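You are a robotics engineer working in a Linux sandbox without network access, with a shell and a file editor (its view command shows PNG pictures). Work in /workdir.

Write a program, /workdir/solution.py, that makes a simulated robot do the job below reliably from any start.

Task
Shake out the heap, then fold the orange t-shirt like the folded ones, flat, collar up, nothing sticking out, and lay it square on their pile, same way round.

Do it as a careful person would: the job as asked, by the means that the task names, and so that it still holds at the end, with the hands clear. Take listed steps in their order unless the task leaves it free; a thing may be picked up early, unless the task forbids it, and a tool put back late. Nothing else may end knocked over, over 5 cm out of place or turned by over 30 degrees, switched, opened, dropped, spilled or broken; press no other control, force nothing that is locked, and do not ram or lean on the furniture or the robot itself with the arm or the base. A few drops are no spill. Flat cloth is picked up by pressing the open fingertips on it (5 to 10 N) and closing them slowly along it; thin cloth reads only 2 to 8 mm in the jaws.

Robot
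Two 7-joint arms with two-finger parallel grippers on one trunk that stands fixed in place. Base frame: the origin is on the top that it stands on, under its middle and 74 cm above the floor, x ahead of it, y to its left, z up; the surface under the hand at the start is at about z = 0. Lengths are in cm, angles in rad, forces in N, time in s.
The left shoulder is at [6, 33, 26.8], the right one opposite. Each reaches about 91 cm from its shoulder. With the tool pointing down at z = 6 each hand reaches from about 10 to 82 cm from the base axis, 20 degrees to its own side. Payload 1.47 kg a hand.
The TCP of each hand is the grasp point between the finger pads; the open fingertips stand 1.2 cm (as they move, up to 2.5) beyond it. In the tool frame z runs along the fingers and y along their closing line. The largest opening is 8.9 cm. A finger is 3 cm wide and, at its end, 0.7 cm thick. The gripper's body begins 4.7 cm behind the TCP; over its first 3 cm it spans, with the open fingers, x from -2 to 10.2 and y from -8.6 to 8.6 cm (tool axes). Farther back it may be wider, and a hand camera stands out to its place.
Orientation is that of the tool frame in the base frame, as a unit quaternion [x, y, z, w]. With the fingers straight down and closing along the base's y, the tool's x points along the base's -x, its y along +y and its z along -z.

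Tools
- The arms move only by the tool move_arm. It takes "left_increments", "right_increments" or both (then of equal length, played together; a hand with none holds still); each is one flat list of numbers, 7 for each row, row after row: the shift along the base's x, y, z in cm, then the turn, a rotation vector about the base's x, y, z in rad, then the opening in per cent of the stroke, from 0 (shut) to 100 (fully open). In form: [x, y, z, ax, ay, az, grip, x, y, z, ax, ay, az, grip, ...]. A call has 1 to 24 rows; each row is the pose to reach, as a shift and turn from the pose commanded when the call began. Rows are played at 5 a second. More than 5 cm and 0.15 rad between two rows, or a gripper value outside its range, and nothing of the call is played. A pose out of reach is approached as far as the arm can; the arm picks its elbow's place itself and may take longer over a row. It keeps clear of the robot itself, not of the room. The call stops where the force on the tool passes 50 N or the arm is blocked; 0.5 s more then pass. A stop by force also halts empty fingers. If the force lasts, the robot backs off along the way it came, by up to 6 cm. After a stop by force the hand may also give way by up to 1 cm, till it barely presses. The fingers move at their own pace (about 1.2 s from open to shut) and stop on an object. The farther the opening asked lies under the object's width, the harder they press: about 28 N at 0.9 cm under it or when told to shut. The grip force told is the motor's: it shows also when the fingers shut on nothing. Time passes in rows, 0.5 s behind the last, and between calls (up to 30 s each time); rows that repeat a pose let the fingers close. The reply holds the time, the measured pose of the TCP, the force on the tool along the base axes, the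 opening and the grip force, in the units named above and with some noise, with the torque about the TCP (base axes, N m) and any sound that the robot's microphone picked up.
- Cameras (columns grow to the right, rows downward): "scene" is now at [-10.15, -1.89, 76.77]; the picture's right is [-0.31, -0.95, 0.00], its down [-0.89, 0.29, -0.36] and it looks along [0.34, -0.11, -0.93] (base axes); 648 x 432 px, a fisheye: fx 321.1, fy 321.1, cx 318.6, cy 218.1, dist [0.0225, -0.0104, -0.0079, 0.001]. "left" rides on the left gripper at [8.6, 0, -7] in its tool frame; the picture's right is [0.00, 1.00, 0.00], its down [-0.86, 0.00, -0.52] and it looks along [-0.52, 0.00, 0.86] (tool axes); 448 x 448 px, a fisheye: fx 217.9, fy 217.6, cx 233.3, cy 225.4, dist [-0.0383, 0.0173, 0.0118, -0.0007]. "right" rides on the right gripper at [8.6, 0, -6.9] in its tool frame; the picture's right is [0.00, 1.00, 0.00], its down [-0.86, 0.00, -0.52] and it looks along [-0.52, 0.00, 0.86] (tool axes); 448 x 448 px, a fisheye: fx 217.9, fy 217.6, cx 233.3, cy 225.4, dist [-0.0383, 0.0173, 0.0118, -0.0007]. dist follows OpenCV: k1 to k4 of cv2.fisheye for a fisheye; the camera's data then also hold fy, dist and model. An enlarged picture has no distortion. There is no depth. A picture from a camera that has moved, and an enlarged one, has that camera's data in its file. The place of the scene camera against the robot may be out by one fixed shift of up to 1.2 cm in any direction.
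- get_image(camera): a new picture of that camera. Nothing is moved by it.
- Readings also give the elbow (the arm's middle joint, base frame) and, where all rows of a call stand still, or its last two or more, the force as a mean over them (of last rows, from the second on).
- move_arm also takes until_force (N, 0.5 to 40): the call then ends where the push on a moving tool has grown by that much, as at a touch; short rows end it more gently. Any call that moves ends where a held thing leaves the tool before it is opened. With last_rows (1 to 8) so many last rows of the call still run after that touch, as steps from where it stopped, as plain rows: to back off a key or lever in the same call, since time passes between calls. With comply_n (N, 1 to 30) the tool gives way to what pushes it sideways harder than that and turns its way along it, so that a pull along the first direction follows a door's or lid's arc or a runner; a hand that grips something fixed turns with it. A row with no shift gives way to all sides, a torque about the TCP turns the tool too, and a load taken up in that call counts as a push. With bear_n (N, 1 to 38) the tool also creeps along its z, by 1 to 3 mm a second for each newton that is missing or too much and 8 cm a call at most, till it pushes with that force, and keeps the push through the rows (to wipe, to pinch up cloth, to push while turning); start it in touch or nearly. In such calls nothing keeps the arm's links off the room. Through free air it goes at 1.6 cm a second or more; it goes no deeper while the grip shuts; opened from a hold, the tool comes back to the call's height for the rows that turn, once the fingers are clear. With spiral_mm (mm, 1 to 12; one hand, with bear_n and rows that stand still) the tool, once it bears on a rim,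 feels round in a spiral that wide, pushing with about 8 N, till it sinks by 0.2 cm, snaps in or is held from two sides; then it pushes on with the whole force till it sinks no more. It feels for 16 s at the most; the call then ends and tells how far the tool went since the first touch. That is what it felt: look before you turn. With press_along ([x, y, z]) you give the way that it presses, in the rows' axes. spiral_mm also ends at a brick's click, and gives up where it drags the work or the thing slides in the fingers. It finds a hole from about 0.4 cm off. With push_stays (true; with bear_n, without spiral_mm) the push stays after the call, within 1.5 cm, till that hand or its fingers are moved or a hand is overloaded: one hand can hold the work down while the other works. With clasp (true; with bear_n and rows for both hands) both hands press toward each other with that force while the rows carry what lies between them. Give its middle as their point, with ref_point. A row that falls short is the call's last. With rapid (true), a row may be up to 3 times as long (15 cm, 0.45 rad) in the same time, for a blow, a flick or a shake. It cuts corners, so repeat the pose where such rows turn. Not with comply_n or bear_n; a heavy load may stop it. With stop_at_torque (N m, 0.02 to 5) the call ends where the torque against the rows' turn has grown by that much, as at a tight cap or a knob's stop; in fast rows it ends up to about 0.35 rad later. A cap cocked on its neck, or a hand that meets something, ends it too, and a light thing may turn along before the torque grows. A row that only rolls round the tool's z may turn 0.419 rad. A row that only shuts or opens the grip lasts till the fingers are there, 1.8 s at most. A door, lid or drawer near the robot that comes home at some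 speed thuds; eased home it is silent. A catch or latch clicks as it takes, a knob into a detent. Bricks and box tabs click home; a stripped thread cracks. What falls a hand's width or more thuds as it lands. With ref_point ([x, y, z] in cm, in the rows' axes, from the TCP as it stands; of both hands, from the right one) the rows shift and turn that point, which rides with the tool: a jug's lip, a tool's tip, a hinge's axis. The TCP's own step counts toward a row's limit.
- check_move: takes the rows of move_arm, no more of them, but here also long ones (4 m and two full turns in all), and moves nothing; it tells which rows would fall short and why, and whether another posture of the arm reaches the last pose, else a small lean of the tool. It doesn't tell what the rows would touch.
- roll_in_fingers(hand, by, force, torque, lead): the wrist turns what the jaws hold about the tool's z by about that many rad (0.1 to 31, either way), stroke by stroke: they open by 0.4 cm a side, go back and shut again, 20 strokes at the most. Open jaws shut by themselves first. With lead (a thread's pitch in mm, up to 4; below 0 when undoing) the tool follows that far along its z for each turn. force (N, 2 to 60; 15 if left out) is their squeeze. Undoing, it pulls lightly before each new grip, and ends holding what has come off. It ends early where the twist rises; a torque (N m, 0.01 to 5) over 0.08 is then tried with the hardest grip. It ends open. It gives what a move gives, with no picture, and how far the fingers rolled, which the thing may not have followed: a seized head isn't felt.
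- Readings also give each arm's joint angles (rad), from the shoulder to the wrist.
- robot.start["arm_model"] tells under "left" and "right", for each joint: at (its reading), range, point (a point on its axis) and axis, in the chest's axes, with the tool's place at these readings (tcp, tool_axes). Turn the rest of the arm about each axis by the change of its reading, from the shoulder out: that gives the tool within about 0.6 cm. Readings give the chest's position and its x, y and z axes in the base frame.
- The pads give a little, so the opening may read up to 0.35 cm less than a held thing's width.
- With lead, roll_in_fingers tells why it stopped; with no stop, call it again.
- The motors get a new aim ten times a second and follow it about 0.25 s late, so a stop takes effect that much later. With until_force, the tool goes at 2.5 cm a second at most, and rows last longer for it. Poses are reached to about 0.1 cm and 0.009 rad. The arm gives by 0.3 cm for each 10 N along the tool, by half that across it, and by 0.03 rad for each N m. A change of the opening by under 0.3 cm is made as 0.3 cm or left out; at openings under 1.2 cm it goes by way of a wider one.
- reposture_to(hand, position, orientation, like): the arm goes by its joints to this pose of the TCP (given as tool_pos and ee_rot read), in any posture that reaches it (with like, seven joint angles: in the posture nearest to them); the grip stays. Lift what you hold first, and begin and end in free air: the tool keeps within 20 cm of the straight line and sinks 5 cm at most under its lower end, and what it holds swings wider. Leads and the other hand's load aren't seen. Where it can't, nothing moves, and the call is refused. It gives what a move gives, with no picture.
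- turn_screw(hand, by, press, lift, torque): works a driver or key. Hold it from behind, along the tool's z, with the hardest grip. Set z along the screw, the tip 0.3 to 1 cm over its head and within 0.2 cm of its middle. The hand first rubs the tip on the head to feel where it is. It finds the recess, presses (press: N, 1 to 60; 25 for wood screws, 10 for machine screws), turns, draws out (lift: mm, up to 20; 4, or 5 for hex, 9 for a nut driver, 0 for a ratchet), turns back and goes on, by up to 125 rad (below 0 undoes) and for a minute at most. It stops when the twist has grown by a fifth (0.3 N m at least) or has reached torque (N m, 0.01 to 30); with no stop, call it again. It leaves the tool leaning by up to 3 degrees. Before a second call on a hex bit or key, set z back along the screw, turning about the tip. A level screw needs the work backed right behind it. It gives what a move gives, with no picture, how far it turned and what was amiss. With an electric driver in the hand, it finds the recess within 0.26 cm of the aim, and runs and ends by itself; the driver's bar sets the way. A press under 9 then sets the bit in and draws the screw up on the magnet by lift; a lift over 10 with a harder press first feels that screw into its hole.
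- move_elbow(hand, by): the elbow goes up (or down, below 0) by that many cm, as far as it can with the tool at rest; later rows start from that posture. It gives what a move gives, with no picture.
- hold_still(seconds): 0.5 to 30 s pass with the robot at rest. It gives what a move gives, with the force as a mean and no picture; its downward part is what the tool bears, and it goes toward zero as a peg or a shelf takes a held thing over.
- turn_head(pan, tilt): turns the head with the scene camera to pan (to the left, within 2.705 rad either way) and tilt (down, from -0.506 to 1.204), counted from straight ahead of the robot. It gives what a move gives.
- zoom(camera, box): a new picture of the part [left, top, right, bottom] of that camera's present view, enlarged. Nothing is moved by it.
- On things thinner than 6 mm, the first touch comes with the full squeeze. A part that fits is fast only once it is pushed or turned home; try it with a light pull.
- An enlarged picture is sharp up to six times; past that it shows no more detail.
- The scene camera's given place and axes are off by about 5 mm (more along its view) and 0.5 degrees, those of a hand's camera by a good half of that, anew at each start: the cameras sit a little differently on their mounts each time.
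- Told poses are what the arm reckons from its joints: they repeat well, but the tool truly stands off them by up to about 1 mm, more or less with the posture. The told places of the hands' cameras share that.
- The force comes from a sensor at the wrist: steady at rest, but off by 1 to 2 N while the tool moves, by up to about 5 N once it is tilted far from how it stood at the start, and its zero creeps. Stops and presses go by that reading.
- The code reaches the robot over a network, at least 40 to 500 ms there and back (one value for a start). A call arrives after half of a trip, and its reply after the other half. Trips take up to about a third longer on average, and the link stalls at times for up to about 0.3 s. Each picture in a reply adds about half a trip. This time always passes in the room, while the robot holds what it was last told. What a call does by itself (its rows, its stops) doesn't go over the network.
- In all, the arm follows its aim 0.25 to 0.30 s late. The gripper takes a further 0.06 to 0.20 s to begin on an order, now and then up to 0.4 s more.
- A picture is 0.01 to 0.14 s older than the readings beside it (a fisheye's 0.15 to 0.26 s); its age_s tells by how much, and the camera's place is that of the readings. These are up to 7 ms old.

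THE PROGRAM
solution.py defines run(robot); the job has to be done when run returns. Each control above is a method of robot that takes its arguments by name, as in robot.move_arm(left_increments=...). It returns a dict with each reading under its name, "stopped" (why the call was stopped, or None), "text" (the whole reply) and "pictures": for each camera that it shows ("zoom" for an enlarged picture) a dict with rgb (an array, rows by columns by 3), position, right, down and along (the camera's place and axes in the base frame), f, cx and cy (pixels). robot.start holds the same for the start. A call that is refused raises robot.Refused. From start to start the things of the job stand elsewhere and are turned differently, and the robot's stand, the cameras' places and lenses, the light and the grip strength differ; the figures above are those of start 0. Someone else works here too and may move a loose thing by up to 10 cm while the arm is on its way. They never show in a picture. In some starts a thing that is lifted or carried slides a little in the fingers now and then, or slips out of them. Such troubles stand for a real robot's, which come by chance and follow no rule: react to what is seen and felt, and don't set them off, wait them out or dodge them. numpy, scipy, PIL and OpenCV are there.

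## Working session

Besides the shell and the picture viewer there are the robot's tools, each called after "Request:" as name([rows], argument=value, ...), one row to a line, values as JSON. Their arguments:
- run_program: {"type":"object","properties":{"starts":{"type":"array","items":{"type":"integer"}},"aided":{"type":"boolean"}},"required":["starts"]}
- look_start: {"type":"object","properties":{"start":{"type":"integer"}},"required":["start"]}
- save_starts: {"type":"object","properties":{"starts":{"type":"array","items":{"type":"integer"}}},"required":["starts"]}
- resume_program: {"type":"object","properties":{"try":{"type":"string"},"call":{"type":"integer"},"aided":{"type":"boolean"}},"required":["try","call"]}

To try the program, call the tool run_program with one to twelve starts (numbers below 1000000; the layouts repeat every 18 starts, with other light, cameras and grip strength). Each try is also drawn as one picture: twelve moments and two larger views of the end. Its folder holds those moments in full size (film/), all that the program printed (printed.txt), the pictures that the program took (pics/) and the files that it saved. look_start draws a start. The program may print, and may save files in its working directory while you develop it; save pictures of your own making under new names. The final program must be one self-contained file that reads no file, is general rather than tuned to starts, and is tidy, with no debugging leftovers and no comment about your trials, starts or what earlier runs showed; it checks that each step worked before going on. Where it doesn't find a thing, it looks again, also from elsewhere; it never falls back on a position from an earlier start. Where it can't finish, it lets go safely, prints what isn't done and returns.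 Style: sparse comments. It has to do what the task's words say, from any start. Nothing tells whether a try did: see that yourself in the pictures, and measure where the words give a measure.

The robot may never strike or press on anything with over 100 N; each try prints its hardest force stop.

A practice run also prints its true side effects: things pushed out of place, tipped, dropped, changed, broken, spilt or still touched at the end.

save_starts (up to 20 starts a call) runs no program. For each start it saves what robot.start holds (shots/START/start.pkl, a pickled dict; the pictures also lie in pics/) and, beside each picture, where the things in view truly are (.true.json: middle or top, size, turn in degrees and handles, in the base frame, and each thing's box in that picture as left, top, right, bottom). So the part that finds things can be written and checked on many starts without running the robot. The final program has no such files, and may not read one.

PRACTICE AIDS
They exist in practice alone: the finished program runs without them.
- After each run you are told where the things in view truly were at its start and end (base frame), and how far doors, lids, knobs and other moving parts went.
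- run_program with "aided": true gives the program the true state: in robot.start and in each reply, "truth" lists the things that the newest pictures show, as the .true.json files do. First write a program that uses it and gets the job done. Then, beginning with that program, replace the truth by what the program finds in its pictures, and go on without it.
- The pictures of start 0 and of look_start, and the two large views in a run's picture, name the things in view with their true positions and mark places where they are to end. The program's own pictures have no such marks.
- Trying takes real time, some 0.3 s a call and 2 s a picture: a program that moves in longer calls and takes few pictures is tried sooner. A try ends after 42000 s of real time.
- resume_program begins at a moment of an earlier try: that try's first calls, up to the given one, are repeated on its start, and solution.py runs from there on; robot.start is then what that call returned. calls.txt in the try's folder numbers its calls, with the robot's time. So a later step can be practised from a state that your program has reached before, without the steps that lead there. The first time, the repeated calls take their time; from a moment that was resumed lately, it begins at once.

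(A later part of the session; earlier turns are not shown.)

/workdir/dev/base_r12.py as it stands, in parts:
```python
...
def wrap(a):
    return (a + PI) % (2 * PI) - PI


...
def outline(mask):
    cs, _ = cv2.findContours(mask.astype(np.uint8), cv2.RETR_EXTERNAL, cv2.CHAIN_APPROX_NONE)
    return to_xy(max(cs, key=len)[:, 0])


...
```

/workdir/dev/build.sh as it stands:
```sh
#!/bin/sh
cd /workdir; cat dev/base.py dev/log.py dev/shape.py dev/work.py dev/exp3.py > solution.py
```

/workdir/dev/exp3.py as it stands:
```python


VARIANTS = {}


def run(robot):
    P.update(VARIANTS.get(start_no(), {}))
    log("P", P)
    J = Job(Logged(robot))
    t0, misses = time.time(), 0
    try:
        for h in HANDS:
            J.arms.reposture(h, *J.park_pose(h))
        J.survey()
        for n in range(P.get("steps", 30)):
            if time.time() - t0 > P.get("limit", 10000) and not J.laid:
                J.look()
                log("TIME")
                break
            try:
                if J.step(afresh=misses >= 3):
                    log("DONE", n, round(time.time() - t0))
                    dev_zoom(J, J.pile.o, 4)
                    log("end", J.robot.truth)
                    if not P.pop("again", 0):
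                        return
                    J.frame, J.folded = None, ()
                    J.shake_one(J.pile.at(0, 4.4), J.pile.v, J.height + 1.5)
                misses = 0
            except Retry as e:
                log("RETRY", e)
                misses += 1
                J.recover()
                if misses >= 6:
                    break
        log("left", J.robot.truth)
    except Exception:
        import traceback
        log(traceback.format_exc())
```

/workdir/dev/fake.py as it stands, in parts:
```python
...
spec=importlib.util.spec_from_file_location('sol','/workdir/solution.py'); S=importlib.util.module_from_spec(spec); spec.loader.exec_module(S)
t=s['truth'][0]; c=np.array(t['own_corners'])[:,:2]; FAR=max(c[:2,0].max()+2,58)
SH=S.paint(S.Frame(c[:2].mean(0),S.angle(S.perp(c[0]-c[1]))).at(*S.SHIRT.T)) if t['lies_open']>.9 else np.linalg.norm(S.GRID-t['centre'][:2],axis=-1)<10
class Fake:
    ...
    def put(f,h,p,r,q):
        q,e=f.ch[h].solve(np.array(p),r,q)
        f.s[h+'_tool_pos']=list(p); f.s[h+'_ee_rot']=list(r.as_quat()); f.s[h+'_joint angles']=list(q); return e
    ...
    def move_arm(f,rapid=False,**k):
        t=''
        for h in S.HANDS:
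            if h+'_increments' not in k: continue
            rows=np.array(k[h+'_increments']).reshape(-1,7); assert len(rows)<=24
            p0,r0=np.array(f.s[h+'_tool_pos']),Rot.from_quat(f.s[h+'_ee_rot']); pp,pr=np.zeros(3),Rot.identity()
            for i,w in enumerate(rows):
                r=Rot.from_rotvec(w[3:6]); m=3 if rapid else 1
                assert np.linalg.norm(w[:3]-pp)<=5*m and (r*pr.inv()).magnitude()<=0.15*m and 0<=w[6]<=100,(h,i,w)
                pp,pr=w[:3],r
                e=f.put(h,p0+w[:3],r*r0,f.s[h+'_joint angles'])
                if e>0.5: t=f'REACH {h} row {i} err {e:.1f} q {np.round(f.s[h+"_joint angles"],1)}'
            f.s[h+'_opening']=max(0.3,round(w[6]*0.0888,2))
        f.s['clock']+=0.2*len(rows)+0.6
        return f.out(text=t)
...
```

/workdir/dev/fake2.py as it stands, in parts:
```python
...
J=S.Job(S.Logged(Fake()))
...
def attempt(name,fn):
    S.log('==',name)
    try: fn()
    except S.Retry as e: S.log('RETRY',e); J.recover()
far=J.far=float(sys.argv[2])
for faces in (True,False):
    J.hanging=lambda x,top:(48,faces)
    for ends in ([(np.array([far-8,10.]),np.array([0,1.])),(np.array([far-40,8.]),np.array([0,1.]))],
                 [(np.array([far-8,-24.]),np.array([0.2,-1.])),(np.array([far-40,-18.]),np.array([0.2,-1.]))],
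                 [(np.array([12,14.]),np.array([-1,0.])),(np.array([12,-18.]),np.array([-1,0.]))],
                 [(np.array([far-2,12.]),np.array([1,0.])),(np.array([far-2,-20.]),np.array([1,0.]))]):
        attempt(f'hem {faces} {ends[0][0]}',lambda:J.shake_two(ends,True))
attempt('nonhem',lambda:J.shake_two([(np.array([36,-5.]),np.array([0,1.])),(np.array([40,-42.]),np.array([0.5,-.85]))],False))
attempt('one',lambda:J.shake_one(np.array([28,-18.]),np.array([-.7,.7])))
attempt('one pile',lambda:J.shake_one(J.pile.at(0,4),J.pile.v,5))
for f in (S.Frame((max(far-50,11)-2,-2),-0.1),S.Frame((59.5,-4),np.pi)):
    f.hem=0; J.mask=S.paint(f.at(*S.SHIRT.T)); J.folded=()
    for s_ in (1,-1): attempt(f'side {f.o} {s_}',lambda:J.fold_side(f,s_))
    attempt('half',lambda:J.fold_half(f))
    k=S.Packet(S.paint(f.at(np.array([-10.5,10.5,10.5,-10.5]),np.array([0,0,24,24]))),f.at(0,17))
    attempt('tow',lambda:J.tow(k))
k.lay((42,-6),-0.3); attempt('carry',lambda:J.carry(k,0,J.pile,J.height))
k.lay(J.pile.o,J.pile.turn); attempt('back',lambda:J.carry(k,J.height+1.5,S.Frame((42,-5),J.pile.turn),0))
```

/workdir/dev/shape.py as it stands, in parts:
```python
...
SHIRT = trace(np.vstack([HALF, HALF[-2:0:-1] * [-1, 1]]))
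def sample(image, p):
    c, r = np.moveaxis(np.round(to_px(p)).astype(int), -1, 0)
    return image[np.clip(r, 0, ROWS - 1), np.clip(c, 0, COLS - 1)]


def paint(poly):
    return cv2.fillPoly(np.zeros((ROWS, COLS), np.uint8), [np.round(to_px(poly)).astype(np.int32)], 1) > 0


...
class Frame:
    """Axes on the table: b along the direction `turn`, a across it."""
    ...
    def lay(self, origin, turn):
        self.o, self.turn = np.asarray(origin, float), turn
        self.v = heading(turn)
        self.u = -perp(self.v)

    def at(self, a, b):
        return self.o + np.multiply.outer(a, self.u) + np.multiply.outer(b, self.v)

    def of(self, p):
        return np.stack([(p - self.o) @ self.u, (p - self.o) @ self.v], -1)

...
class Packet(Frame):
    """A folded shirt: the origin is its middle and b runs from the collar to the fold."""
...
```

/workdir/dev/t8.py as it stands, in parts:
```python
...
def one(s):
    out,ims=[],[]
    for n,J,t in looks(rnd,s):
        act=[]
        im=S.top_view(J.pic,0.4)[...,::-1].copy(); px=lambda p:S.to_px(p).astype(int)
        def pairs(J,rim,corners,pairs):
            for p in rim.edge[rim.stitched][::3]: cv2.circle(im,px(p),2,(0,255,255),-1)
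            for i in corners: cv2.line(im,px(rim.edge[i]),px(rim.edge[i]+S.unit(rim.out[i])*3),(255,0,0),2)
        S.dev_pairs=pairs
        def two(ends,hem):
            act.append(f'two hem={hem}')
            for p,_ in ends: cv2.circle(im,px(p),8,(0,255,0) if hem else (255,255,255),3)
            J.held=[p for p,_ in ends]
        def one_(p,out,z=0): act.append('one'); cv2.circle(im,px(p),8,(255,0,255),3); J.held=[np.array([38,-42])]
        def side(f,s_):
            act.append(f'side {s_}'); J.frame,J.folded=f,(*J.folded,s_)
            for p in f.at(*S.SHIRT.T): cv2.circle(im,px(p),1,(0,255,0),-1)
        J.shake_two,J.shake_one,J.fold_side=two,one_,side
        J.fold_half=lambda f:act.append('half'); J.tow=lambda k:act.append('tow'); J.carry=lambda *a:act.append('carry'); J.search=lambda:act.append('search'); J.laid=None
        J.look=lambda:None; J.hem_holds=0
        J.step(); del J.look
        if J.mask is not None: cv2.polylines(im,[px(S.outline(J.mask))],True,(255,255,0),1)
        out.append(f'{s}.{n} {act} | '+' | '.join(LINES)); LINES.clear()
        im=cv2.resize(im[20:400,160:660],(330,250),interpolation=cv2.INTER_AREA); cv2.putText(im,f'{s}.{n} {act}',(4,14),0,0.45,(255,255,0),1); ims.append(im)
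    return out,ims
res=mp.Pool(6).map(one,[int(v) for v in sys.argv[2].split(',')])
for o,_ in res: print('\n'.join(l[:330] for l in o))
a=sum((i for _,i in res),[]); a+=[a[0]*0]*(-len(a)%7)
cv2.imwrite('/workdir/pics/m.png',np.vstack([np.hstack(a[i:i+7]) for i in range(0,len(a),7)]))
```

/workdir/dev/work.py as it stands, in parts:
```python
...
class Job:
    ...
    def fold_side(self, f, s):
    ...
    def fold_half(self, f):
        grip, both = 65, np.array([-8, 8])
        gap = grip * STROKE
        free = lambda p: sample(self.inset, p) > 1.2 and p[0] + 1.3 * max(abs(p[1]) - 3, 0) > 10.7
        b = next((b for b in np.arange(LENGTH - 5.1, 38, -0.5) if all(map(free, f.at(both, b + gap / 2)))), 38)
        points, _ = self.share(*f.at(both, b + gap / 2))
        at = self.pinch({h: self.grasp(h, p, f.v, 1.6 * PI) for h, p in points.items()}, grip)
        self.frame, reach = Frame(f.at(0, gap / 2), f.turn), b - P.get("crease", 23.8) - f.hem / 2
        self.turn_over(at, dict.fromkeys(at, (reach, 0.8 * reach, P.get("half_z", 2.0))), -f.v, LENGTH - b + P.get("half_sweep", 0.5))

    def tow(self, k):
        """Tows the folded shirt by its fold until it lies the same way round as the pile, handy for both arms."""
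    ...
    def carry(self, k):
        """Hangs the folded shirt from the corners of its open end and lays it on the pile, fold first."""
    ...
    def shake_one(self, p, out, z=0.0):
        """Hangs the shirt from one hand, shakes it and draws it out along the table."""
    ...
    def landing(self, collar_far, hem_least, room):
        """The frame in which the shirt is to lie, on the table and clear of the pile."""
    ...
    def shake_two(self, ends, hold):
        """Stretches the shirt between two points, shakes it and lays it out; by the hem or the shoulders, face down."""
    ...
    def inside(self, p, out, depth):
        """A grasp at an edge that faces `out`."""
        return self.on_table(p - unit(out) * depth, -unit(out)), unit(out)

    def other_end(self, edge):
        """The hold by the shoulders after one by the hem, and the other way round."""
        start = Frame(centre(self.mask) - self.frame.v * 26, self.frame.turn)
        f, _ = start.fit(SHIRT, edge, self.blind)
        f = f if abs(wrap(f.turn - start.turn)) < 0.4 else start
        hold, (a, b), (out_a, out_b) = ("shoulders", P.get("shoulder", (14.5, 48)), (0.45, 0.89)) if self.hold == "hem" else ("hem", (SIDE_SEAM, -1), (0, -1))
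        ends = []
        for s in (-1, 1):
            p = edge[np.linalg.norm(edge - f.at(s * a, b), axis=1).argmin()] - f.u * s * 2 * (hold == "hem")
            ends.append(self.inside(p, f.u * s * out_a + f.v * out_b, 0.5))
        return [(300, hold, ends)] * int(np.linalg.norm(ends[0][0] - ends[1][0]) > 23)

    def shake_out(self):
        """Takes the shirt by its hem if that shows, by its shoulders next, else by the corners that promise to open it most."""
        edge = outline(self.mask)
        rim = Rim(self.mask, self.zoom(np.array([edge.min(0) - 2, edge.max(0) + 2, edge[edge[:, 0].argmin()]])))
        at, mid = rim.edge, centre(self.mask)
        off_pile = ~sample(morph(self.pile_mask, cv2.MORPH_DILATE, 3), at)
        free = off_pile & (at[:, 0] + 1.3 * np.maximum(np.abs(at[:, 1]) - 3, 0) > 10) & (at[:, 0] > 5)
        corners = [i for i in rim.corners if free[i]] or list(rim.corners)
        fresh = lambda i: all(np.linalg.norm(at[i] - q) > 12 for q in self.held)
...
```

```bash
cd /workdir/dev; python3 - <<'EOF'
s=open('fake2.py').read()
i=s.index('for faces in')
s=s[:i]+'''for faces in (True,False):
    J.hanging=lambda x,top,below=0:(48,faces)
    for ends in ([(np.array([far-8,10.]),np.array([0,1.])),(np.array([far-40,8.]),np.array([0,1.]))],
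                 [(np.array([12,14.]),np.array([-1,0.])),(np.array([12,-18.]),np.array([-1,0.]))],
                 [(np.array([far-2,12.]),np.array([1,0.])),(np.array([far-2,-20.]),np.array([1,0.]))]):
        attempt(f'hem {faces} {ends[0][0]}',lambda:J.shake_two(ends,'hem'))
    for cf in (True,False):
        J.frame=f=J.landing(cf,59.3,25); J.hold='hem'; J.mask=S.paint(f.at(*S.SHIRT.T))&(J.inset>0.5)
        (_,hold,ends),=J.other_end(S.outline(J.mask))
        attempt(f'shoulders {faces} far={cf} {np.round([e[0] for e in ends],1).tolist()}',lambda:J.shake_two(ends,hold))
J.hanging=lambda x,top,below=0:(30,False)
attempt('nonhem',lambda:J.shake_two([(np.array([36,10.]),np.array([0,1.])),(np.array([40,-44.]),np.array([0.5,-.85]))],None))
attempt('one',lambda:J.shake_one(np.array([28,-18.]),np.array([-.7,.7])))
attempt('one pile',lambda:J.shake_one(J.pile.at(0,4),J.pile.v,5))
for f in (J.landing(True,59.3,25),J.landing(False,59.3,25),J.landing(False,56,25)):
  for cut in (99,18.3):
    f.hem=0; J.mask=S.paint(f.at(np.clip(S.SHIRT[:,0],-cut,cut),S.SHIRT[:,1])); J.folded=()
    for s_ in (1,-1): attempt(f'side {f.o} {f.turn:.2f} {s_} {cut}',lambda:J.fold_side(f,s_))
  attempt('half',lambda:J.fold_half(f))
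  k=S.Packet(S.paint(f.at(np.array([-10.5,10.5,10.5,-10.5]),np.array([0,0,24,24]))),f.at(0,17))
  attempt('tow',lambda:J.tow(k))
k.lay((42,-6),-0.3); attempt('carry',lambda:J.carry(k))
k.spot[1]=9; attempt('carry deep',lambda:J.carry(k))
attempt('recover',J.recover)
'''
open('fake2.py','w').write(s)
EOF
for a in "1 61" "4 56" "6 66" "10 61"; do set -- $a; python3 fake2.py $1 $2; echo "### $a"; grep -E "^==|REACH|RETRY" /tmp/dry_start$1/log.txt | grep -B1 -E "REACH|RETRY" | sed -E 's/t=.*j3=[-0-9.]+ //' | cut -c1-200; done
```

```text
### 1 61
== shoulders True far=True [[56.3, 11.9], [56.3, -15.9]]
#46 let_go:move_arm REACH right row 5 err 1.9 q [-1.3 -0.7  0.   3.1  0.1  1.2 -2.5]
== shoulders True far=False [[13.6, -16.6], [13.6, 10.6]]
#54 move:move_arm REACH right row 20 err 8.5 q [-1.1 -0.4  0.   3.1  0.3  0.9 -3. ]
#55 let_go:move_arm REACH right row 5 err 11.0 q [-1.3 -0.5  0.   3.   0.1  1.1 -3. ]
#56 park:move_arm REACH right row 2 err 4.4 q [-1.1 -0.4  0.   2.6  0.2  1.3 -3. ]
### 4 56
== shoulders True far=True [[55.4, 11.6], [55.4, -15.8]]
#46 let_go:move_arm REACH right row 5 err 2.2 q [-1.5 -0.6  0.   3.1  0.   1.3 -2.6]
== shoulders True far=False [[12.8, -16.6], [13.0, 10.6]]
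#54 move:move_arm REACH right row 19 err 12.3 q [-1.3 -0.3  0.   3.1  0.2  1.  -3. ]
#55 let_go:move_arm REACH right row 5 err 14.4 q [-1.5 -0.4  0.   3.   0.   1.2 -3. ]
#56 park:move_arm REACH right row 3 err 6.0 q [-1.1 -0.3  0.   2.6  0.3  1.5 -3. ]
--
== half
#155 let_go:move_arm REACH left row 5 err 0.7 q [ 1.5 -0.4  0.   2.9  0.   0.6  3. ]
#156 park:move_arm REACH left row 1 err 0.7 q [ 1.5 -0.7  0.   2.8  0.   1.   3. ]
--
== half
#224 pinch:move_arm REACH left row 5 err 1.0 q [ 1.5 -0.6  0.   2.8  0.   0.9  3. ]
#225 pinch:move_arm REACH left row 3 err 1.0 q [ 1.5 -0.1  0.   2.9  0.   0.4  3. ]
#226 pinch:move_arm REACH left row 3 err 1.0 q [ 1.5 -0.1  0.   2.9  0.   0.4  3. ]
### 6 66
### 10 61
== shoulders True far=True [[56.5, 8.3], [55.8, -19.3]]
#46 let_go:move_arm REACH right row 5 err 3.9 q [-1.3 -0.8  0.   3.1  0.1  1.  -2.4]
== shoulders True far=False [[13.6, -20.0], [13.6, 7.2]]
#54 move:move_arm REACH right row 20 err 6.9 q [-1.1 -0.4  0.   3.1  0.2  0.7 -3. ]
#55 let_go:move_arm REACH right row 5 err 10.3 q [-1.3 -0.6  0.   3.1  0.1  0.9 -3. ]
#56 park:move_arm REACH right row 2 err 2.6 q [-1.  -0.6  0.   2.7  0.1  1.2 -3. ]
--
== half
#155 let_go:move_arm REACH right row 7 err 1.1 q [ 1.4 -0.6  0.   3.   0.   0.7  3. ]
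#156 park:move_arm REACH right row 1 err 1.1 q [ 1.4 -0.8  0.   2.9  0.   1.1  3. ]
--
== carry deep
#251 let_go:move_arm REACH left row 5 err 2.1 q [-0.6 -0.9  0.   3.1  0.1  0.8  0.9]Traceback (most recent call last):
  File "/workdir/dev/fake2.py", line 8, in <module>
    J.survey(); J.look(); J.register=lambda pts:dict.fromkeys(pts,0)
                ~~~~~~^^
  File "/workdir/solution.py", line 577, in look
    bare = self.pile_mask & view.seen & ~view.cloth & ~morph(view.robot, cv2.MORPH_DILATE, 2)
           ^^^^^^^^^^^^^^
AttributeError: 'Job' object has no attribute 'pile_mask'
```

```bash
cd /workdir/dev; python3 - <<'EOF'
s=open('fake.py').read()
s=s.replace("FAR=max(c[:2,0].max()+2,58)","FAR=float(sys.argv[2]) if len(sys.argv)>2 else max(c[:2,0].max()+2,58)")
s=s.replace("assert len(rows)<=24\n","assert len(rows)<=24; rows=rows[:2] if 'until_force' in k else rows\n")
open('fake.py','w').write(s)
s=open('work.py').read()
a="free = lambda p: sample(self.inset, p) > 1.2 and p[0] + 1.3 * max(abs(p[1]) - 3, 0) > 10.7"
assert a in s
s=s.replace(a,"free = lambda p: sample(self.inset, p) > 1.2 and p[0] > (9.6 if abs(p[1]) > 4 else 10.7)")
open('work.py','w').write(s)
EOF
./build.sh
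for a in "1 61" "4 56" "6 66" "10 61"; do set -- $a; python3 fake2.py $1 $2; echo "### $a"; grep -E "^==|REACH|RETRY" /tmp/dry_start$1/log.txt | grep -B1 -E "REACH|RETRY" | sed -E 's/t=.*j3=[-0-9.]+ //' | cut -c1-200; done; grep -A12 "== shoulders True far=False" /tmp/dry_start4/log.txt | cut -c1-200;  grep -A12 "== shoulders False far=True" /tmp/dry_start4/log.txt | cut -c1-200
```

```text
### 1 61
== shoulders True far=False [[13.6, -16.6], [13.8, 11.2]]
#55 let_go:move_arm REACH right row 5 err 1.7 q [ 1.3 -0.8  0.   3.1 -0.1  1.  -0.7]
### 4 56
== hem True [48. 10.]
#19 let_go:move_arm REACH left row 3 err 0.7 q [ 1.5 -0.5  0.   3.1 -0.   0.6 -0.1]
--
== shoulders True far=False [[12.8, -16.6], [13.0, 10.6]]
#55 let_go:move_arm REACH right row 5 err 2.0 q [ 1.5 -0.8  0.   3.1 -0.   1.  -0.5]
--
== half
#155 let_go:move_arm REACH left row 6 err 0.7 q [ 1.5 -0.4  0.   2.9  0.   0.6  3. ]
#156 park:move_arm REACH left row 1 err 0.7 q [ 1.5 -0.7  0.   2.8  0.   1.   3. ]
### 6 66
== hem True [58. 10.]
#19 let_go:move_arm REACH left row 5 err 0.7 q [ 1.1 -0.7  0.   3.1 -0.   0.7 -0.7]
== hem True [12. 14.]
#28 let_go:move_arm REACH left row 4 err 1.1 q [ 1.1 -0.6  0.   3.1 -0.1  0.6 -0.6]
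== hem True [64. 12.]
#37 let_go:move_arm REACH left row 4 err 1.1 q [ 1.1 -0.6  0.   3.1 -0.1  0.6 -0.6]
--
== shoulders True far=False [[15.6, -20.8], [15.6, 6.6]]
#55 let_go:move_arm REACH right row 5 err 3.2 q [ 1.2 -0.8  0.   3.1 -0.1  1.1 -0.8]
--
== shoulders False far=True [[62.3, 1.3], [56.4, -25.3]]
#92 park:move_arm REACH left row 6 err 55.0 q [-0.7  2.   0.  -0.   1.4  3.1  0.9]
== shoulders False far=False [[15.6, -20.8], [15.6, 6.6]]
#93 pinch:move_arm REACH left row 7 err 50.2 q [ 1.1  2.   0.  -0.   0.8  3.1 -0.1]
#94 pinch:move_arm REACH left row 3 err 48.5 q [ 1.2  2.   0.  -0.   0.1  3.1 -0.7]
#95 pinch:move_arm REACH left row 3 err 48.5 q [ 1.2  2.   0.  -0.   0.   3.1 -0.8]
#96 move:move_arm REACH left row 7 err 25.4 q [ 1.2  1.   0.  -0.  -1.   2.7 -1.8]
#97 move:move_arm REACH left row 1 err 27.6 q [ 1.1  1.   0.  -0.  -1.   2.7 -1.9]
#98 move:move_arm REACH left row 10 err 27.3 q [ 1.1  1.   0.  -0.  -1.   2.7 -1.9]
#99 move:move_arm REACH left row 19 err 35.2 q [ 0.4  2.   0.  -0.   0.3  2.3 -1.7]
#100 let_go:move_arm REACH left row 2 err 11.3 q [ 0.4  1.7  0.  -0.   0.2  1.8 -1.8]
#101 park:move_arm REACH left row 1 err 1.8 q [ 0.4  1.   0.   0.7  0.2  1.6 -1.9]
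--
== half
#155 let_go:move_arm REACH right row 5 err 2.4 q [ 1.3 -0.5  0.   3.   0.   0.7  3. ]
#156 park:move_arm REACH right row 1 err 2.4 q [ 1.3 -0.8  0.   2.9  0.   1.1  3. ]
--
== carry
#242 move:move_arm REACH left row 11 err 37.0 q [-0.2  0.   0.   2.5 -3.  -0.4  3. ]
#243 let_go:move_arm REACH left row 5 err 36.8 q [-0.2 -0.2  0.   2.6 -3.  -0.5  3. ]
#244 park:move_arm REACH left row 6 err 4.6 q [-0.5 -0.2  0.   2.  -3.  -1.3  2.6]
== carry deep
#245 pinch:move_arm REACH left row 4 err 56.6 q [ 0.9  0.2  0.   2.  -3.  -0.7  3. ]
#246 pinch:move_arm REACH left row 4 err 54.6 q [ 0.9  0.5  0.   2.  -3.  -0.5  3. ]
#247 pinch:move_arm REACH left row 3 err 54.5 q [ 0.9  0.5  0.   2.  -3.  -0.5  3. ]
#248 move:move_arm REACH left row 8 err 47.0 q [ 0.6  0.   0.   2.  -3.  -0.2  3. ]
#249 move:move_arm REACH left row 10 err 11.1 q [-0.2 -0.2  0.   2.4 -2.  -0.2  3. ]
#250 move:move_arm REACH left row 10 err 36.6 q [-0.2  0.   0.   2.4 -3.  -0.4  3. ]
#251 let_go:move_arm REACH left row 6 err 35.6 q [-0.2 -0.2  0.   2.6 -3.  -0.5  3. ]
#252 park:move_arm REACH left row 6 err 4.6 q [-0.5 -0.2  0.   2.  -3.  -1.3  2.6]
== recover
#253 recover:move_arm REACH left row 2 err 4.6 q [-0.5 -0.2  0.   2.  -3.  -1.3  2.6]
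#254 park:move_arm REACH left row 0 err 4.6 q [-0.5 -0.2  0.   2.  -3.  -1.3  2.6]
### 10 61
== shoulders True far=False [[13.6, -20.0], [13.8, 7.8]]
#55 let_go:move_arm REACH right row 5 err 2.8 q [ 1.3 -0.8  0.   3.1 -0.1  1.1 -0.7]
--
== half
#155 let_go:move_arm REACH right row 5 err 1.1 q [ 1.4 -0.6  0.   3.   0.   0.7  3. ]
#156 park:move_arm REACH right row 1 err 1.1 q [ 1.4 -0.8  0.   2.9  0.   1.1  3. ]
--
== carry deep
#251 let_go:move_arm REACH left row 5 err 2.1 q [-0.6 -0.9  0.   3.1  0.1  0.8  0.9]
== shoulders True far=False [[12.8, -16.6], [13.0, 10.6]]
#48 pinch:move_arm t=84.2 (+2.2, real 0/3) | l [13.0, 10.6, 14.5] F[0, 0, 0] o4.88 g0 j3=0.0 | r [12.6, -16.0, 14.4] F[0, 0, 0] o4.88 g0 j3=0.0 
#49 pinch:move_arm t=85.6 (+1.4, real 0/3) | l [13.0, 10.6, 2.7] F[0, 0, 0] o4.88 g0 j3=0.0 | r [12.6, -16.0, 3.0] F[0, 0, 0] o4.88 g0 j3=0.0 
#50 pinch:move_arm t=87.0 (+1.4, real 0/3) | l [13.0, 10.6, 2.7] F[0, 0, 0] o0.3 g0 j3=0.0 | r [12.6, -16.0, 3.0] F[0, 0, 0] o0.3 g0 j3=0.0 
#51 move:move_arm t=89.2 (+2.2, real 0/3) | l [33.0, 9.6, 57.3] F[0, 0, 0] o0.3 g0 j3=0.0 | r [33.0, -15.6, 57.3] F[0, 0, 0] o0.3 g0 j3=0.0 
#52 move:move_arm t=90.2 (+1.0, real 0/3) | l [33.0, 12.0, 57.3] F[0, 0, 0] o0.3 g0 j3=0.0 | r [33.0, -18.0, 57.3] F[0, 0, 0] o0.3 g0 j3=0.0 
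#53 move:move_arm t=93.0 (+2.8, real 0/3) | l [33.0, 11.7, 57.3] F[0, 0, 0] o0.3 g0 j3=0.0 | r [33.0, -17.7, 57.3] F[0, 0, 0] o0.3 g0 j3=0.0 
span 29.5 shoulders
#54 move:move_arm t=97.6 (+4.6, real 0/3) | l [11.0, 11.6, 3.2] F[0, 0, 0] o0.3 g0 j3=0.0 | r [11.0, -17.1, 3.1] F[0, 0, 0] o0.3 g0 j3=0.0 
#55 let_go:move_arm t=99.4 (+1.8, real 0/3) | l [7.0, 13.6, 6.2] F[0, 0, 0] o4.44 g0 j3=0.0 | r [7.0, -19.2, 6.1] F[0, 0, 0] o4.44 g0 j3=0.0 REACH right row 5 err 2.0 q [ 1.5 -0.8  0.   3.1 -0.   1.  
#56 park:move_arm t=102.0 (+2.6, real 0/3) | l [29.0, 46.0, 30.5] F[0, 0, 0] o4.44 g0 j3=0.0 | r [29.0, -46.0, 30.5] F[0, 0, 0] o4.44 g0 j3=0.0 
== hem False [48. 10.]
#57 pinch:move_arm t=104.6 (+2.6, real 0/3) | l [16.0, 8.0, 14.5] F[0, 0, 0] o4.88 g0 j3=0.0 | r [48.0, 10.0, 14.5] F[0, 0, 0] o4.88 g0 j3=0.0 
== shoulders False far=True [[54.5, 12.1], [54.5, -16.3]]
#84 pinch:move_arm t=162.2 (+1.6, real 0/4) | l [54.5, 12.1, 14.5] F[0, 0, 0] o4.88 g0 j3=0.0 | r [54.5, -16.3, 14.5] F[0, 0, 0] o4.88 g0 j3=0.0 
#85 pinch:move_arm t=163.6 (+1.4, real 0/4) | l [54.5, 12.1, 2.7] F[0, 0, 0] o4.88 g0 j3=0.0 | r [54.5, -16.3, 2.7] F[0, 0, 0] o4.88 g0 j3=0.0 
#86 pinch:move_arm t=165.0 (+1.4, real 0/4) | l [54.5, 12.1, 2.7] F[0, 0, 0] o0.3 g0 j3=0.0 | r [54.5, -16.3, 2.7] F[0, 0, 0] o0.3 g0 j3=0.0 
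#87 move:move_arm t=167.2 (+2.2, real 0/4) | l [33.0, 10.2, 57.3] F[0, 0, 0] o0.3 g0 j3=0.0 | r [33.0, -16.2, 57.3] F[0, 0, 0] o0.3 g0 j3=0.0 
#88 move:move_arm t=168.2 (+1.0, real 0/4) | l [33.0, 12.7, 57.3] F[0, 0, 0] o0.3 g0 j3=0.0 | r [33.0, -18.7, 57.3] F[0, 0, 0] o0.3 g0 j3=0.0 
#89 move:move_arm t=171.0 (+2.8, real 0/4) | l [33.0, 12.4, 57.3] F[0, 0, 0] o0.3 g0 j3=0.0 | r [33.0, -18.4, 57.3] F[0, 0, 0] o0.3 g0 j3=0.0 
span 30.8 shoulders
#90 move:move_arm t=175.6 (+4.6, real 0/4) | l [54.5, 13.4, 3.2] F[0, 0, 0] o0.3 g0 j3=0.0 | r [54.5, -17.4, 3.2] F[0, 0, 0] o0.3 g0 j3=0.0 
#91 let_go:move_arm t=177.4 (+1.8, real 0/4) | l [58.5, 15.4, 6.2] F[0, 0, 0] o4.44 g0 j3=0.0 | r [58.5, -19.4, 6.2] F[0, 0, 0] o4.44 g0 j3=0.0 
#92 park:move_arm t=179.2 (+1.8, real 0/4) | l [29.0, 46.0, 30.5] F[0, 0, 0] o4.44 g0 j3=0.0 | r [29.0, -46.0, 30.5] F[0, 0, 0] o4.44 g0 j3=0.0 
== shoulders False far=False [[12.8, -16.6], [13.0, 10.6]]
#93 pinch:move_arm t=181.4 (+2.2, real 0/4) | l [13.0, 10.6, 14.5] F[0, 0, 0] o4.88 g0 j3=0.0 | r [12.6, -16.0, 14.4] F[0, 0, 0] o4.88 g0 j3=0.0 
```

```bash
cd /workdir/dev; sed -i 's/def two(ends,hem):/def two(ends,hem):\n            J.hold=hem; J.frame=J.landing(bool(ends[0][0][0]+ends[1][0][0]<60) if False else S.wrap(NEXT[0])**2<1,59.3,25) if hem else None/; s/J.look=lambda:None; J.hem_holds=0/J.look=lambda:None/' t8.py; python3 - <<'EOF'
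s=open('/workdir/dev/t8.py').read()
s=s.replace("J.hold=hem; J.frame=J.landing(bool(ends[0][0][0]+ends[1][0][0]<60) if False else S.wrap(NEXT[0])**2<1,59.3,25) if hem else None","J.hold=hem")
s=s.replace("        act=[]\n","        act=[]\n        if J.hold: J.frame=J.landing(t['neck'][0]>35,59.3,25)\n")
s=s.replace("two hem={hem}","two {hem}")
s=s.replace("print('\\n'.join(l[:330] for l in o))","print('\\n'.join(l[:330] for l in o)) if len(sys.argv)>3 else 0")
s=s.replace("(330,250)","(250,190)").replace("%7","%8").replace("i+7","i+8").replace(",7)]",",8)]")
open('/workdir/dev/t8.py','w').write(s)
EOF
python3 t8.py 12 19,22,24,91,88
```

```text
(no output)
```

View /workdir/pics/m.png

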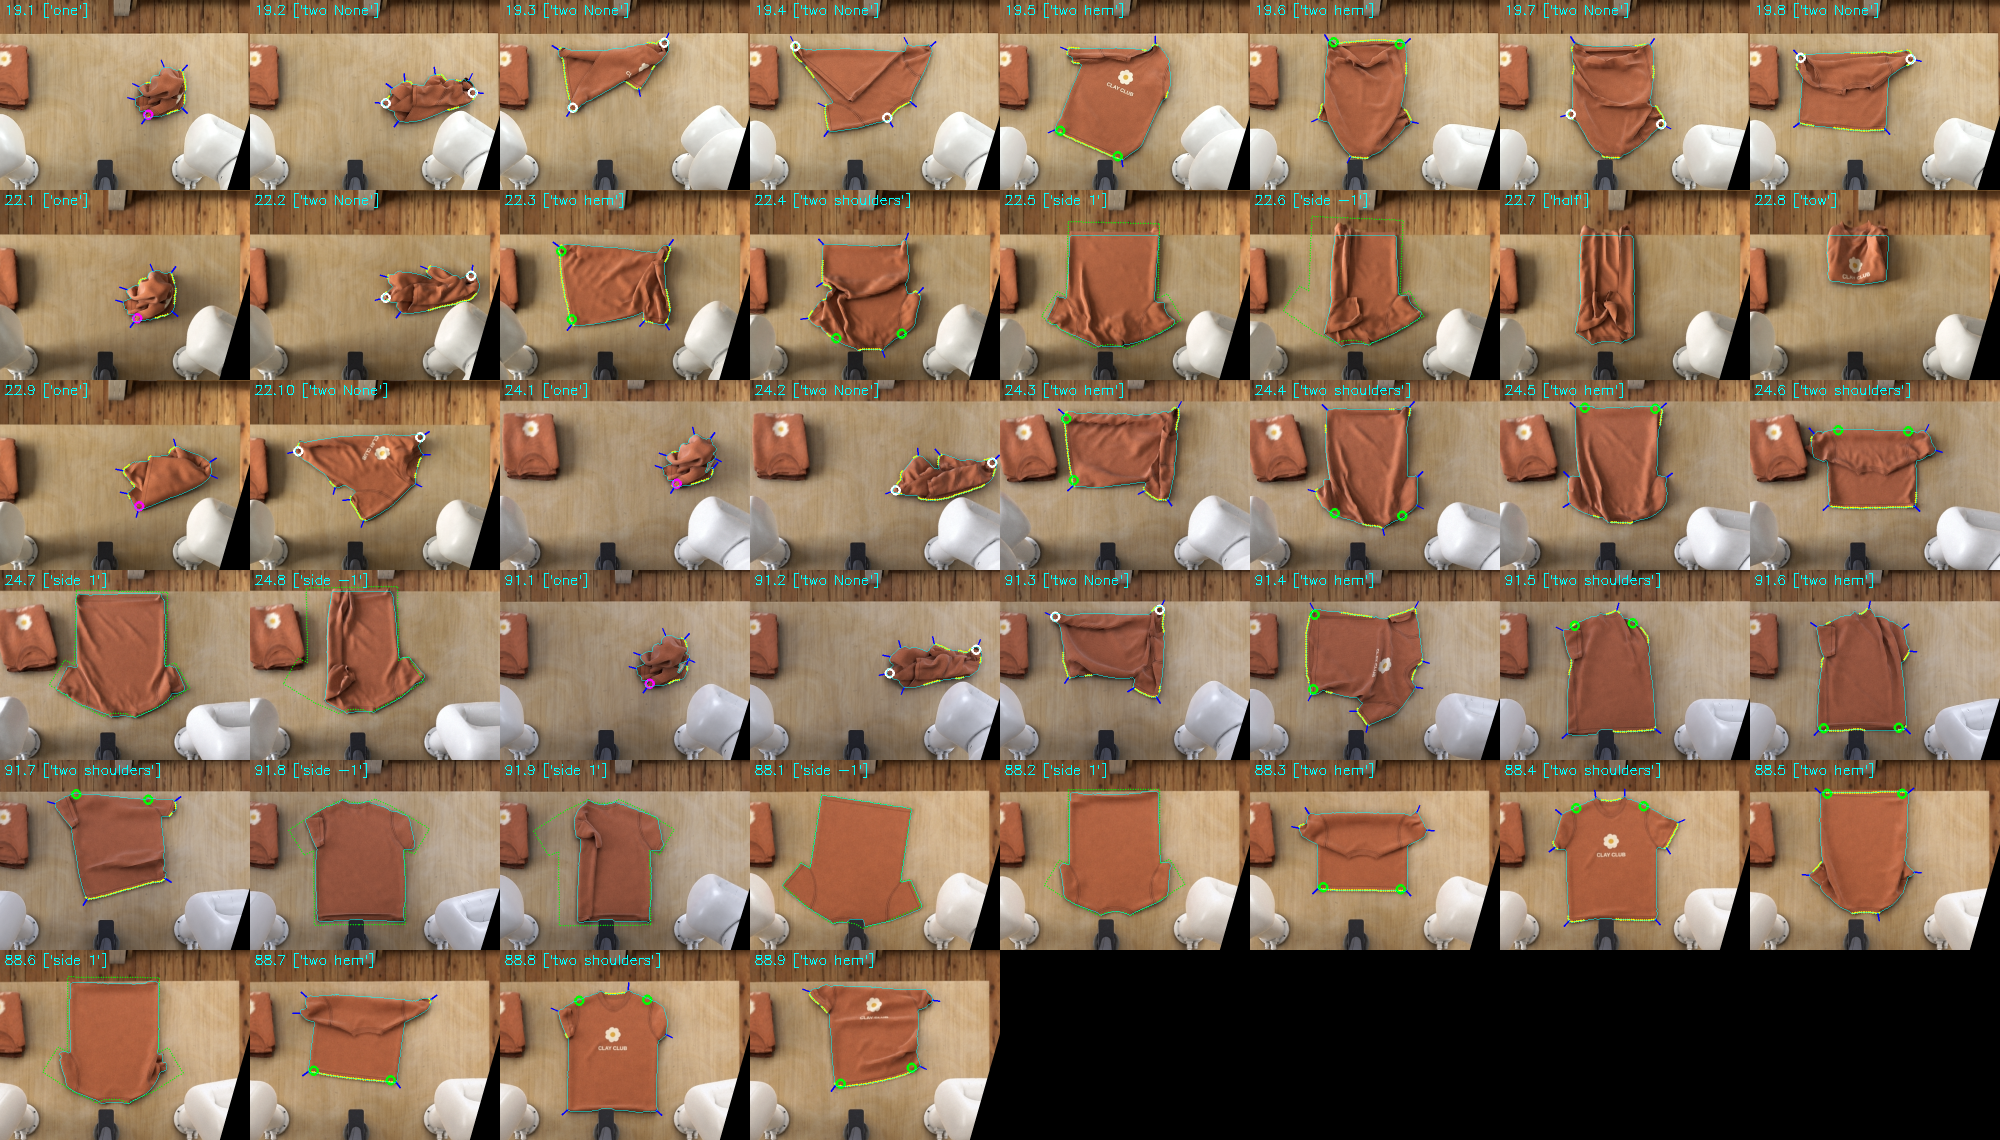

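```bash
cd /workdir/dev; python3 - <<'EOF'
s=open('work.py').read()
i=s.index("        ends = []\n        for s in (-1, 1):"); j=s.index("    def shake_out")
s=s[:i]+'''        ab, ends = f.of(edge), []
        for s in (-1, 1):
            i = (np.linalg.norm(ab - (s * a, b), axis=1) + 5 * np.maximum(12.5 - s * ab[:, 0], 0)).argmin()
            ends.append(self.inside(edge[i] - f.u * s * 2 * (hold == "hem"), f.u * s * out_a + f.v * out_b, 0.5))
        return [(300, hold, ends)] * int(np.linalg.norm(ends[0][0] - ends[1][0]) > 22)

'''+s[j:]
open('work.py','w').write(s)
s=open('fake2.py').read()
i=s.index('for faces in')
open('fake3.py','w').write(s[:i]+'''
F=J.robot.robot; put=F.put
def p2(h,p,r,q):
    e=put(h,p,r,q); Q[h].append((*np.round(p,1),*np.round(F.s[h+'_joint angles'],2),round(e,1))); return e
F.put=p2; Q={h:[] for h in S.HANDS}
f=S.Frame((30,-6),0); k=S.Packet(S.paint(f.at(np.array([-10.5,10.5,10.5,-10.5]),np.array([0,0,24,24]))),f.at(0,17))
k.lay((42,-6),J.pile.turn); attempt('carry',lambda:J.carry(k))
np.set_printoptions(suppress=True,linewidth=200)
q=np.array(Q['left']); i=np.abs(q[:,8]).argmin(); print(K,J.pile.o.round(1),round(J.pile.turn,2),'min q6',q[i],'max err',q[:,-1].max(),np.array(Q['right'])[:,-1].max())
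if len(sys.argv)>3: print(q[20:])
''')
EOF
./build.sh; python3 fake3.py 6 66 v; for k in 0 1 2 3 4 5 7 8 9 10 11 12 13 14 15 16 17; do python3 fake3.py $k 66; done 2>&1 | cut -c1-200
```

```text
6 [46.7 29.1] 0.05 min q6 [53.1  27.9  28.2  -0.02 -0.4   0.    2.63 -1.02  0.03  2.62  0.  ] max err 39.3 0.0
[[43.9   2.1  21.3   0.78 -0.09  0.    2.28 -0.45  0.72  2.71  0.  ]
 [44.7   2.2  24.3   0.79 -0.12  0.    2.25 -0.51  0.76  2.74  0.  ]
 [45.6   2.2  27.2   0.79 -0.15  0.    2.22 -0.57  0.79  2.76  0.  ]
 [46.4   2.2  30.2   0.8  -0.18  0.    2.19 -0.62  0.81  2.79  0.  ]
 [47.2   5.5  30.    0.73 -0.24  0.    2.28 -0.67  0.74  2.77  0.  ]
 [48.1   8.7  29.7   0.65 -0.3   0.    2.36 -0.71  0.67  2.75  0.  ]
 [48.9  11.9  29.5   0.56 -0.35  0.    2.43 -0.75  0.58  2.72  0.  ]
 [49.7  15.1  29.2   0.46 -0.39  0.    2.5  -0.79  0.49  2.69  0.  ]
 [50.6  18.3  29.    0.36 -0.42  0.    2.55 -0.83  0.39  2.66  0.  ]
 [51.4  21.5  28.7   0.24 -0.43  0.    2.6  -0.87  0.28  2.63  0.  ]
 [52.2  24.7  28.5   0.12 -0.43  0.    2.63 -0.93  0.16  2.61  0.  ]
 [53.1  27.9  28.2  -0.02 -0.4   0.    2.63 -1.02  0.03  2.62  0.  ]
 [53.9  31.2  28.   -0.16 -0.34  0.    2.58 -1.33 -0.09  2.83  0.  ]
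 [54.8  34.4  27.7  -0.27 -0.28  0.    2.48 -1.64 -0.17  3.01  1.9 ]
 [55.6  37.6  27.5  -0.23 -0.25  0.    2.71 -0.46 -0.34  1.91  0.  ]
 [55.6  37.6  27.5  -0.23 -0.25  0.    2.71 -0.46 -0.34  1.91  0.  ]
 [55.6  37.6  27.5  -0.23 -0.25  0.    2.71 -0.46 -0.34  1.91  0.  ]
 [54.3  37.5  25.9  -0.24 -0.26  0.    2.75 -0.47 -0.34  1.91  0.  ]
 [53.1  37.4  24.3  -0.25 -0.27  0.    2.79 -0.49 -0.33  1.92  0.  ]
 [51.8  37.4  22.7  -0.25 -0.28  0.    2.82 -0.5  -0.33  1.92  0.  ]
 [49.8  37.3  20.8  -0.38 -0.29  0.    2.76 -1.13 -0.26  2.45  0.  ]
 [47.9  37.2  19.   -0.41 -0.24  0.    2.61 -1.87 -0.25  3.01  4.  ]
 [46.   37.1  17.1  -0.39 -0.21  0.    2.56 -2.21 -0.26  3.01 13.  ]
 [44.1  37.   15.3  -0.32 -0.17  0.    2.5  -2.57 -0.3   3.01 23.2 ]
 [42.2  36.9  13.4  -0.25 -0.13  0.    2.47 -2.82 -0.35  3.01 30.5 ]
 [40.3  36.8  11.5  -0.22 -0.09  0.    2.47 -2.92 -0.37  3.01 33.3 ]
 [38.5  36.7   9.5  -0.2  -0.04  0.    2.48 -2.98 -0.39  3.01 35.2 ]
 [36.8  36.6   8.4  -0.15 -0.    0.    2.47 -3.01 -0.44  3.01 37.2 ]
 [36.8  36.6   8.4  -0.15 -0.    0.    2.47 -3.01 -0.44  3.01 37.2 ]
 [36.8  36.6   8.4  -0.15 -0.    0.    2.47 -3.01 -0.44  3.01 37.2 ]
 [35.3  36.5   8.4  -0.17 -0.04  0.    2.52 -3.01 -0.43  3.01 36.8 ]
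 [33.8  36.4   8.4  -0.18 -0.09  0.    2.57 -3.01 -0.43  3.01 36.4 ]
 [32.3  36.3   8.4  -0.2  -0.13  0.    2.62 -3.01 -0.43  3.01 35.9 ]
 [32.3  36.3   9.9  -0.18 -0.18  0.    2.61 -3.01 -0.48  3.01 36.5 ]
 [32.3  36.3  11.4  -0.17 -0.22  0.    2.6  -3.01 -0.52  3.01 37.  ]
 [30.3  36.2  21.2  -0.11 -0.5   0.    2.52 -3.01 -0.83  3.01 39.3 ]
 [30.3  36.2  21.2  -0.11 -0.5   0.    2.52 -3.01 -0.83  3.01 39.3 ]
 [30.   38.2  23.   -0.24 -0.43  0.    2.42 -3.01 -0.95  3.01 28.1 ]
 [29.8  40.1  24.9  -0.33 -0.38  0.    2.33 -3.01 -1.05  3.01 18.1 ]
 [29.5  42.1  26.8  -0.4  -0.32  0.    2.23 -3.01 -1.14  3.01  8.8 ]
 [29.3  44.   28.6  -0.46 -0.26  0.    2.13 -3.01 -1.23  3.    4.  ]
 [29.   46.   30.5  -0.52 -0.21  0.    2.04 -3.01 -1.32  2.63  4.6 ]]
0 [45.2 37.6] -0.21 min q6 [53.1  27.1  28.6   0.19 -0.42  0.    2.68  0.46  0.04  1.1   0.  ] max err 0.0 0.0
1 [42.9 39.5] -0.05 min q6 [51.4  37.3  28.    0.06 -0.46  0.    2.69  1.13 -0.01  0.45  0.  ] max err 0.0 0.0
2 [44.  39.9] -0.24 min q6 [52.5  28.2  28.6   0.18 -0.44  0.    2.67  0.66  0.08  0.87  0.  ] max err 0.0 0.0
3 [46.6 38.9] -0.17 min q6 [53.6  28.2  28.5   0.16 -0.4   0.    2.67  0.41  0.03  1.15  0.  ] max err 0.0 0.0
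4 [37.3 43.6] -0.02 min q6 [46.8  38.2  28.3  -0.04 -0.69  0.    2.88  0.66  0.08  0.87  0.  ] max err 0.0 0.0
5 [47.4 39.7] 0.05 min q6 [52.7  31.8  28.4  -0.04 -0.44  0.    2.71 -0.48  0.02  2.05  0.  ] max err 0.0 0.0
7 [45.4 38.7] 0.18 min q6 [45.5  46.9  19.1  -0.17 -0.38  0.    2.8   1.11 -0.    0.46  0.  ] max err 0.1 0.0
8 [42.1 38.6] 0.0 min q6 [50.   32.9  28.3  -0.   -0.56  0.    2.83 -0.03 -0.01  1.6   0.  ] max err 0.0 0.0
9 [46.  38.7] -0.3 min q6 [53.4  23.6  28.7   0.24 -0.38  0.    2.63  0.44  0.09  1.1   0.  ] max err 0.0 0.0
10 [39.3 34.9] -0.05 min q6 [48.8  39.   27.7   0.02 -0.54  0.    2.71  1.53  0.02  0.03  0.  ] max err 0.0 0.0
11 [47.7 37. ] -0.02 min q6 [53.2  28.3  28.6   0.04 -0.42  0.    2.68 -0.44  0.04  2.03  0.  ] max err 0.0 0.0
12 [46.8 37. ] -0.02 min q6 [52.7  28.3  28.7   0.04 -0.44  0.    2.7  -0.43  0.04  2.01  0.  ] max err 0.0 0.0
13 [46.7 39.8] -0.12 min q6 [53.6  30.4  28.5   0.12 -0.4   0.    2.68  0.41  0.01  1.16  0.  ] max err 0.0 0.0
14 [44.8 39.6] -0.24 min q6 [53.   28.   28.6   0.18 -0.42  0.    2.66  0.66  0.08  0.87  0.  ] max err 0.0 0.0
15 [47.1 37.6] 0.14 min q6 [52.4  34.2  28.3  -0.14 -0.44  0.    2.7  -0.79 -0.    2.36  0.  ] max err 30.2 0.0
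16 [42.9 41.7] 0.02 min q6 [50.1  32.8  28.4  -0.02 -0.55  0.    2.81 -0.13  0.03  1.7   0.  ] max err 0.0 0.0
17 [45.7 33. ] 0.05 min q6 [51.8  28.4  28.4   0.01 -0.46  0.    2.69 -0.8   0.06  2.41  0.  ] max err 32.3 0.0
```

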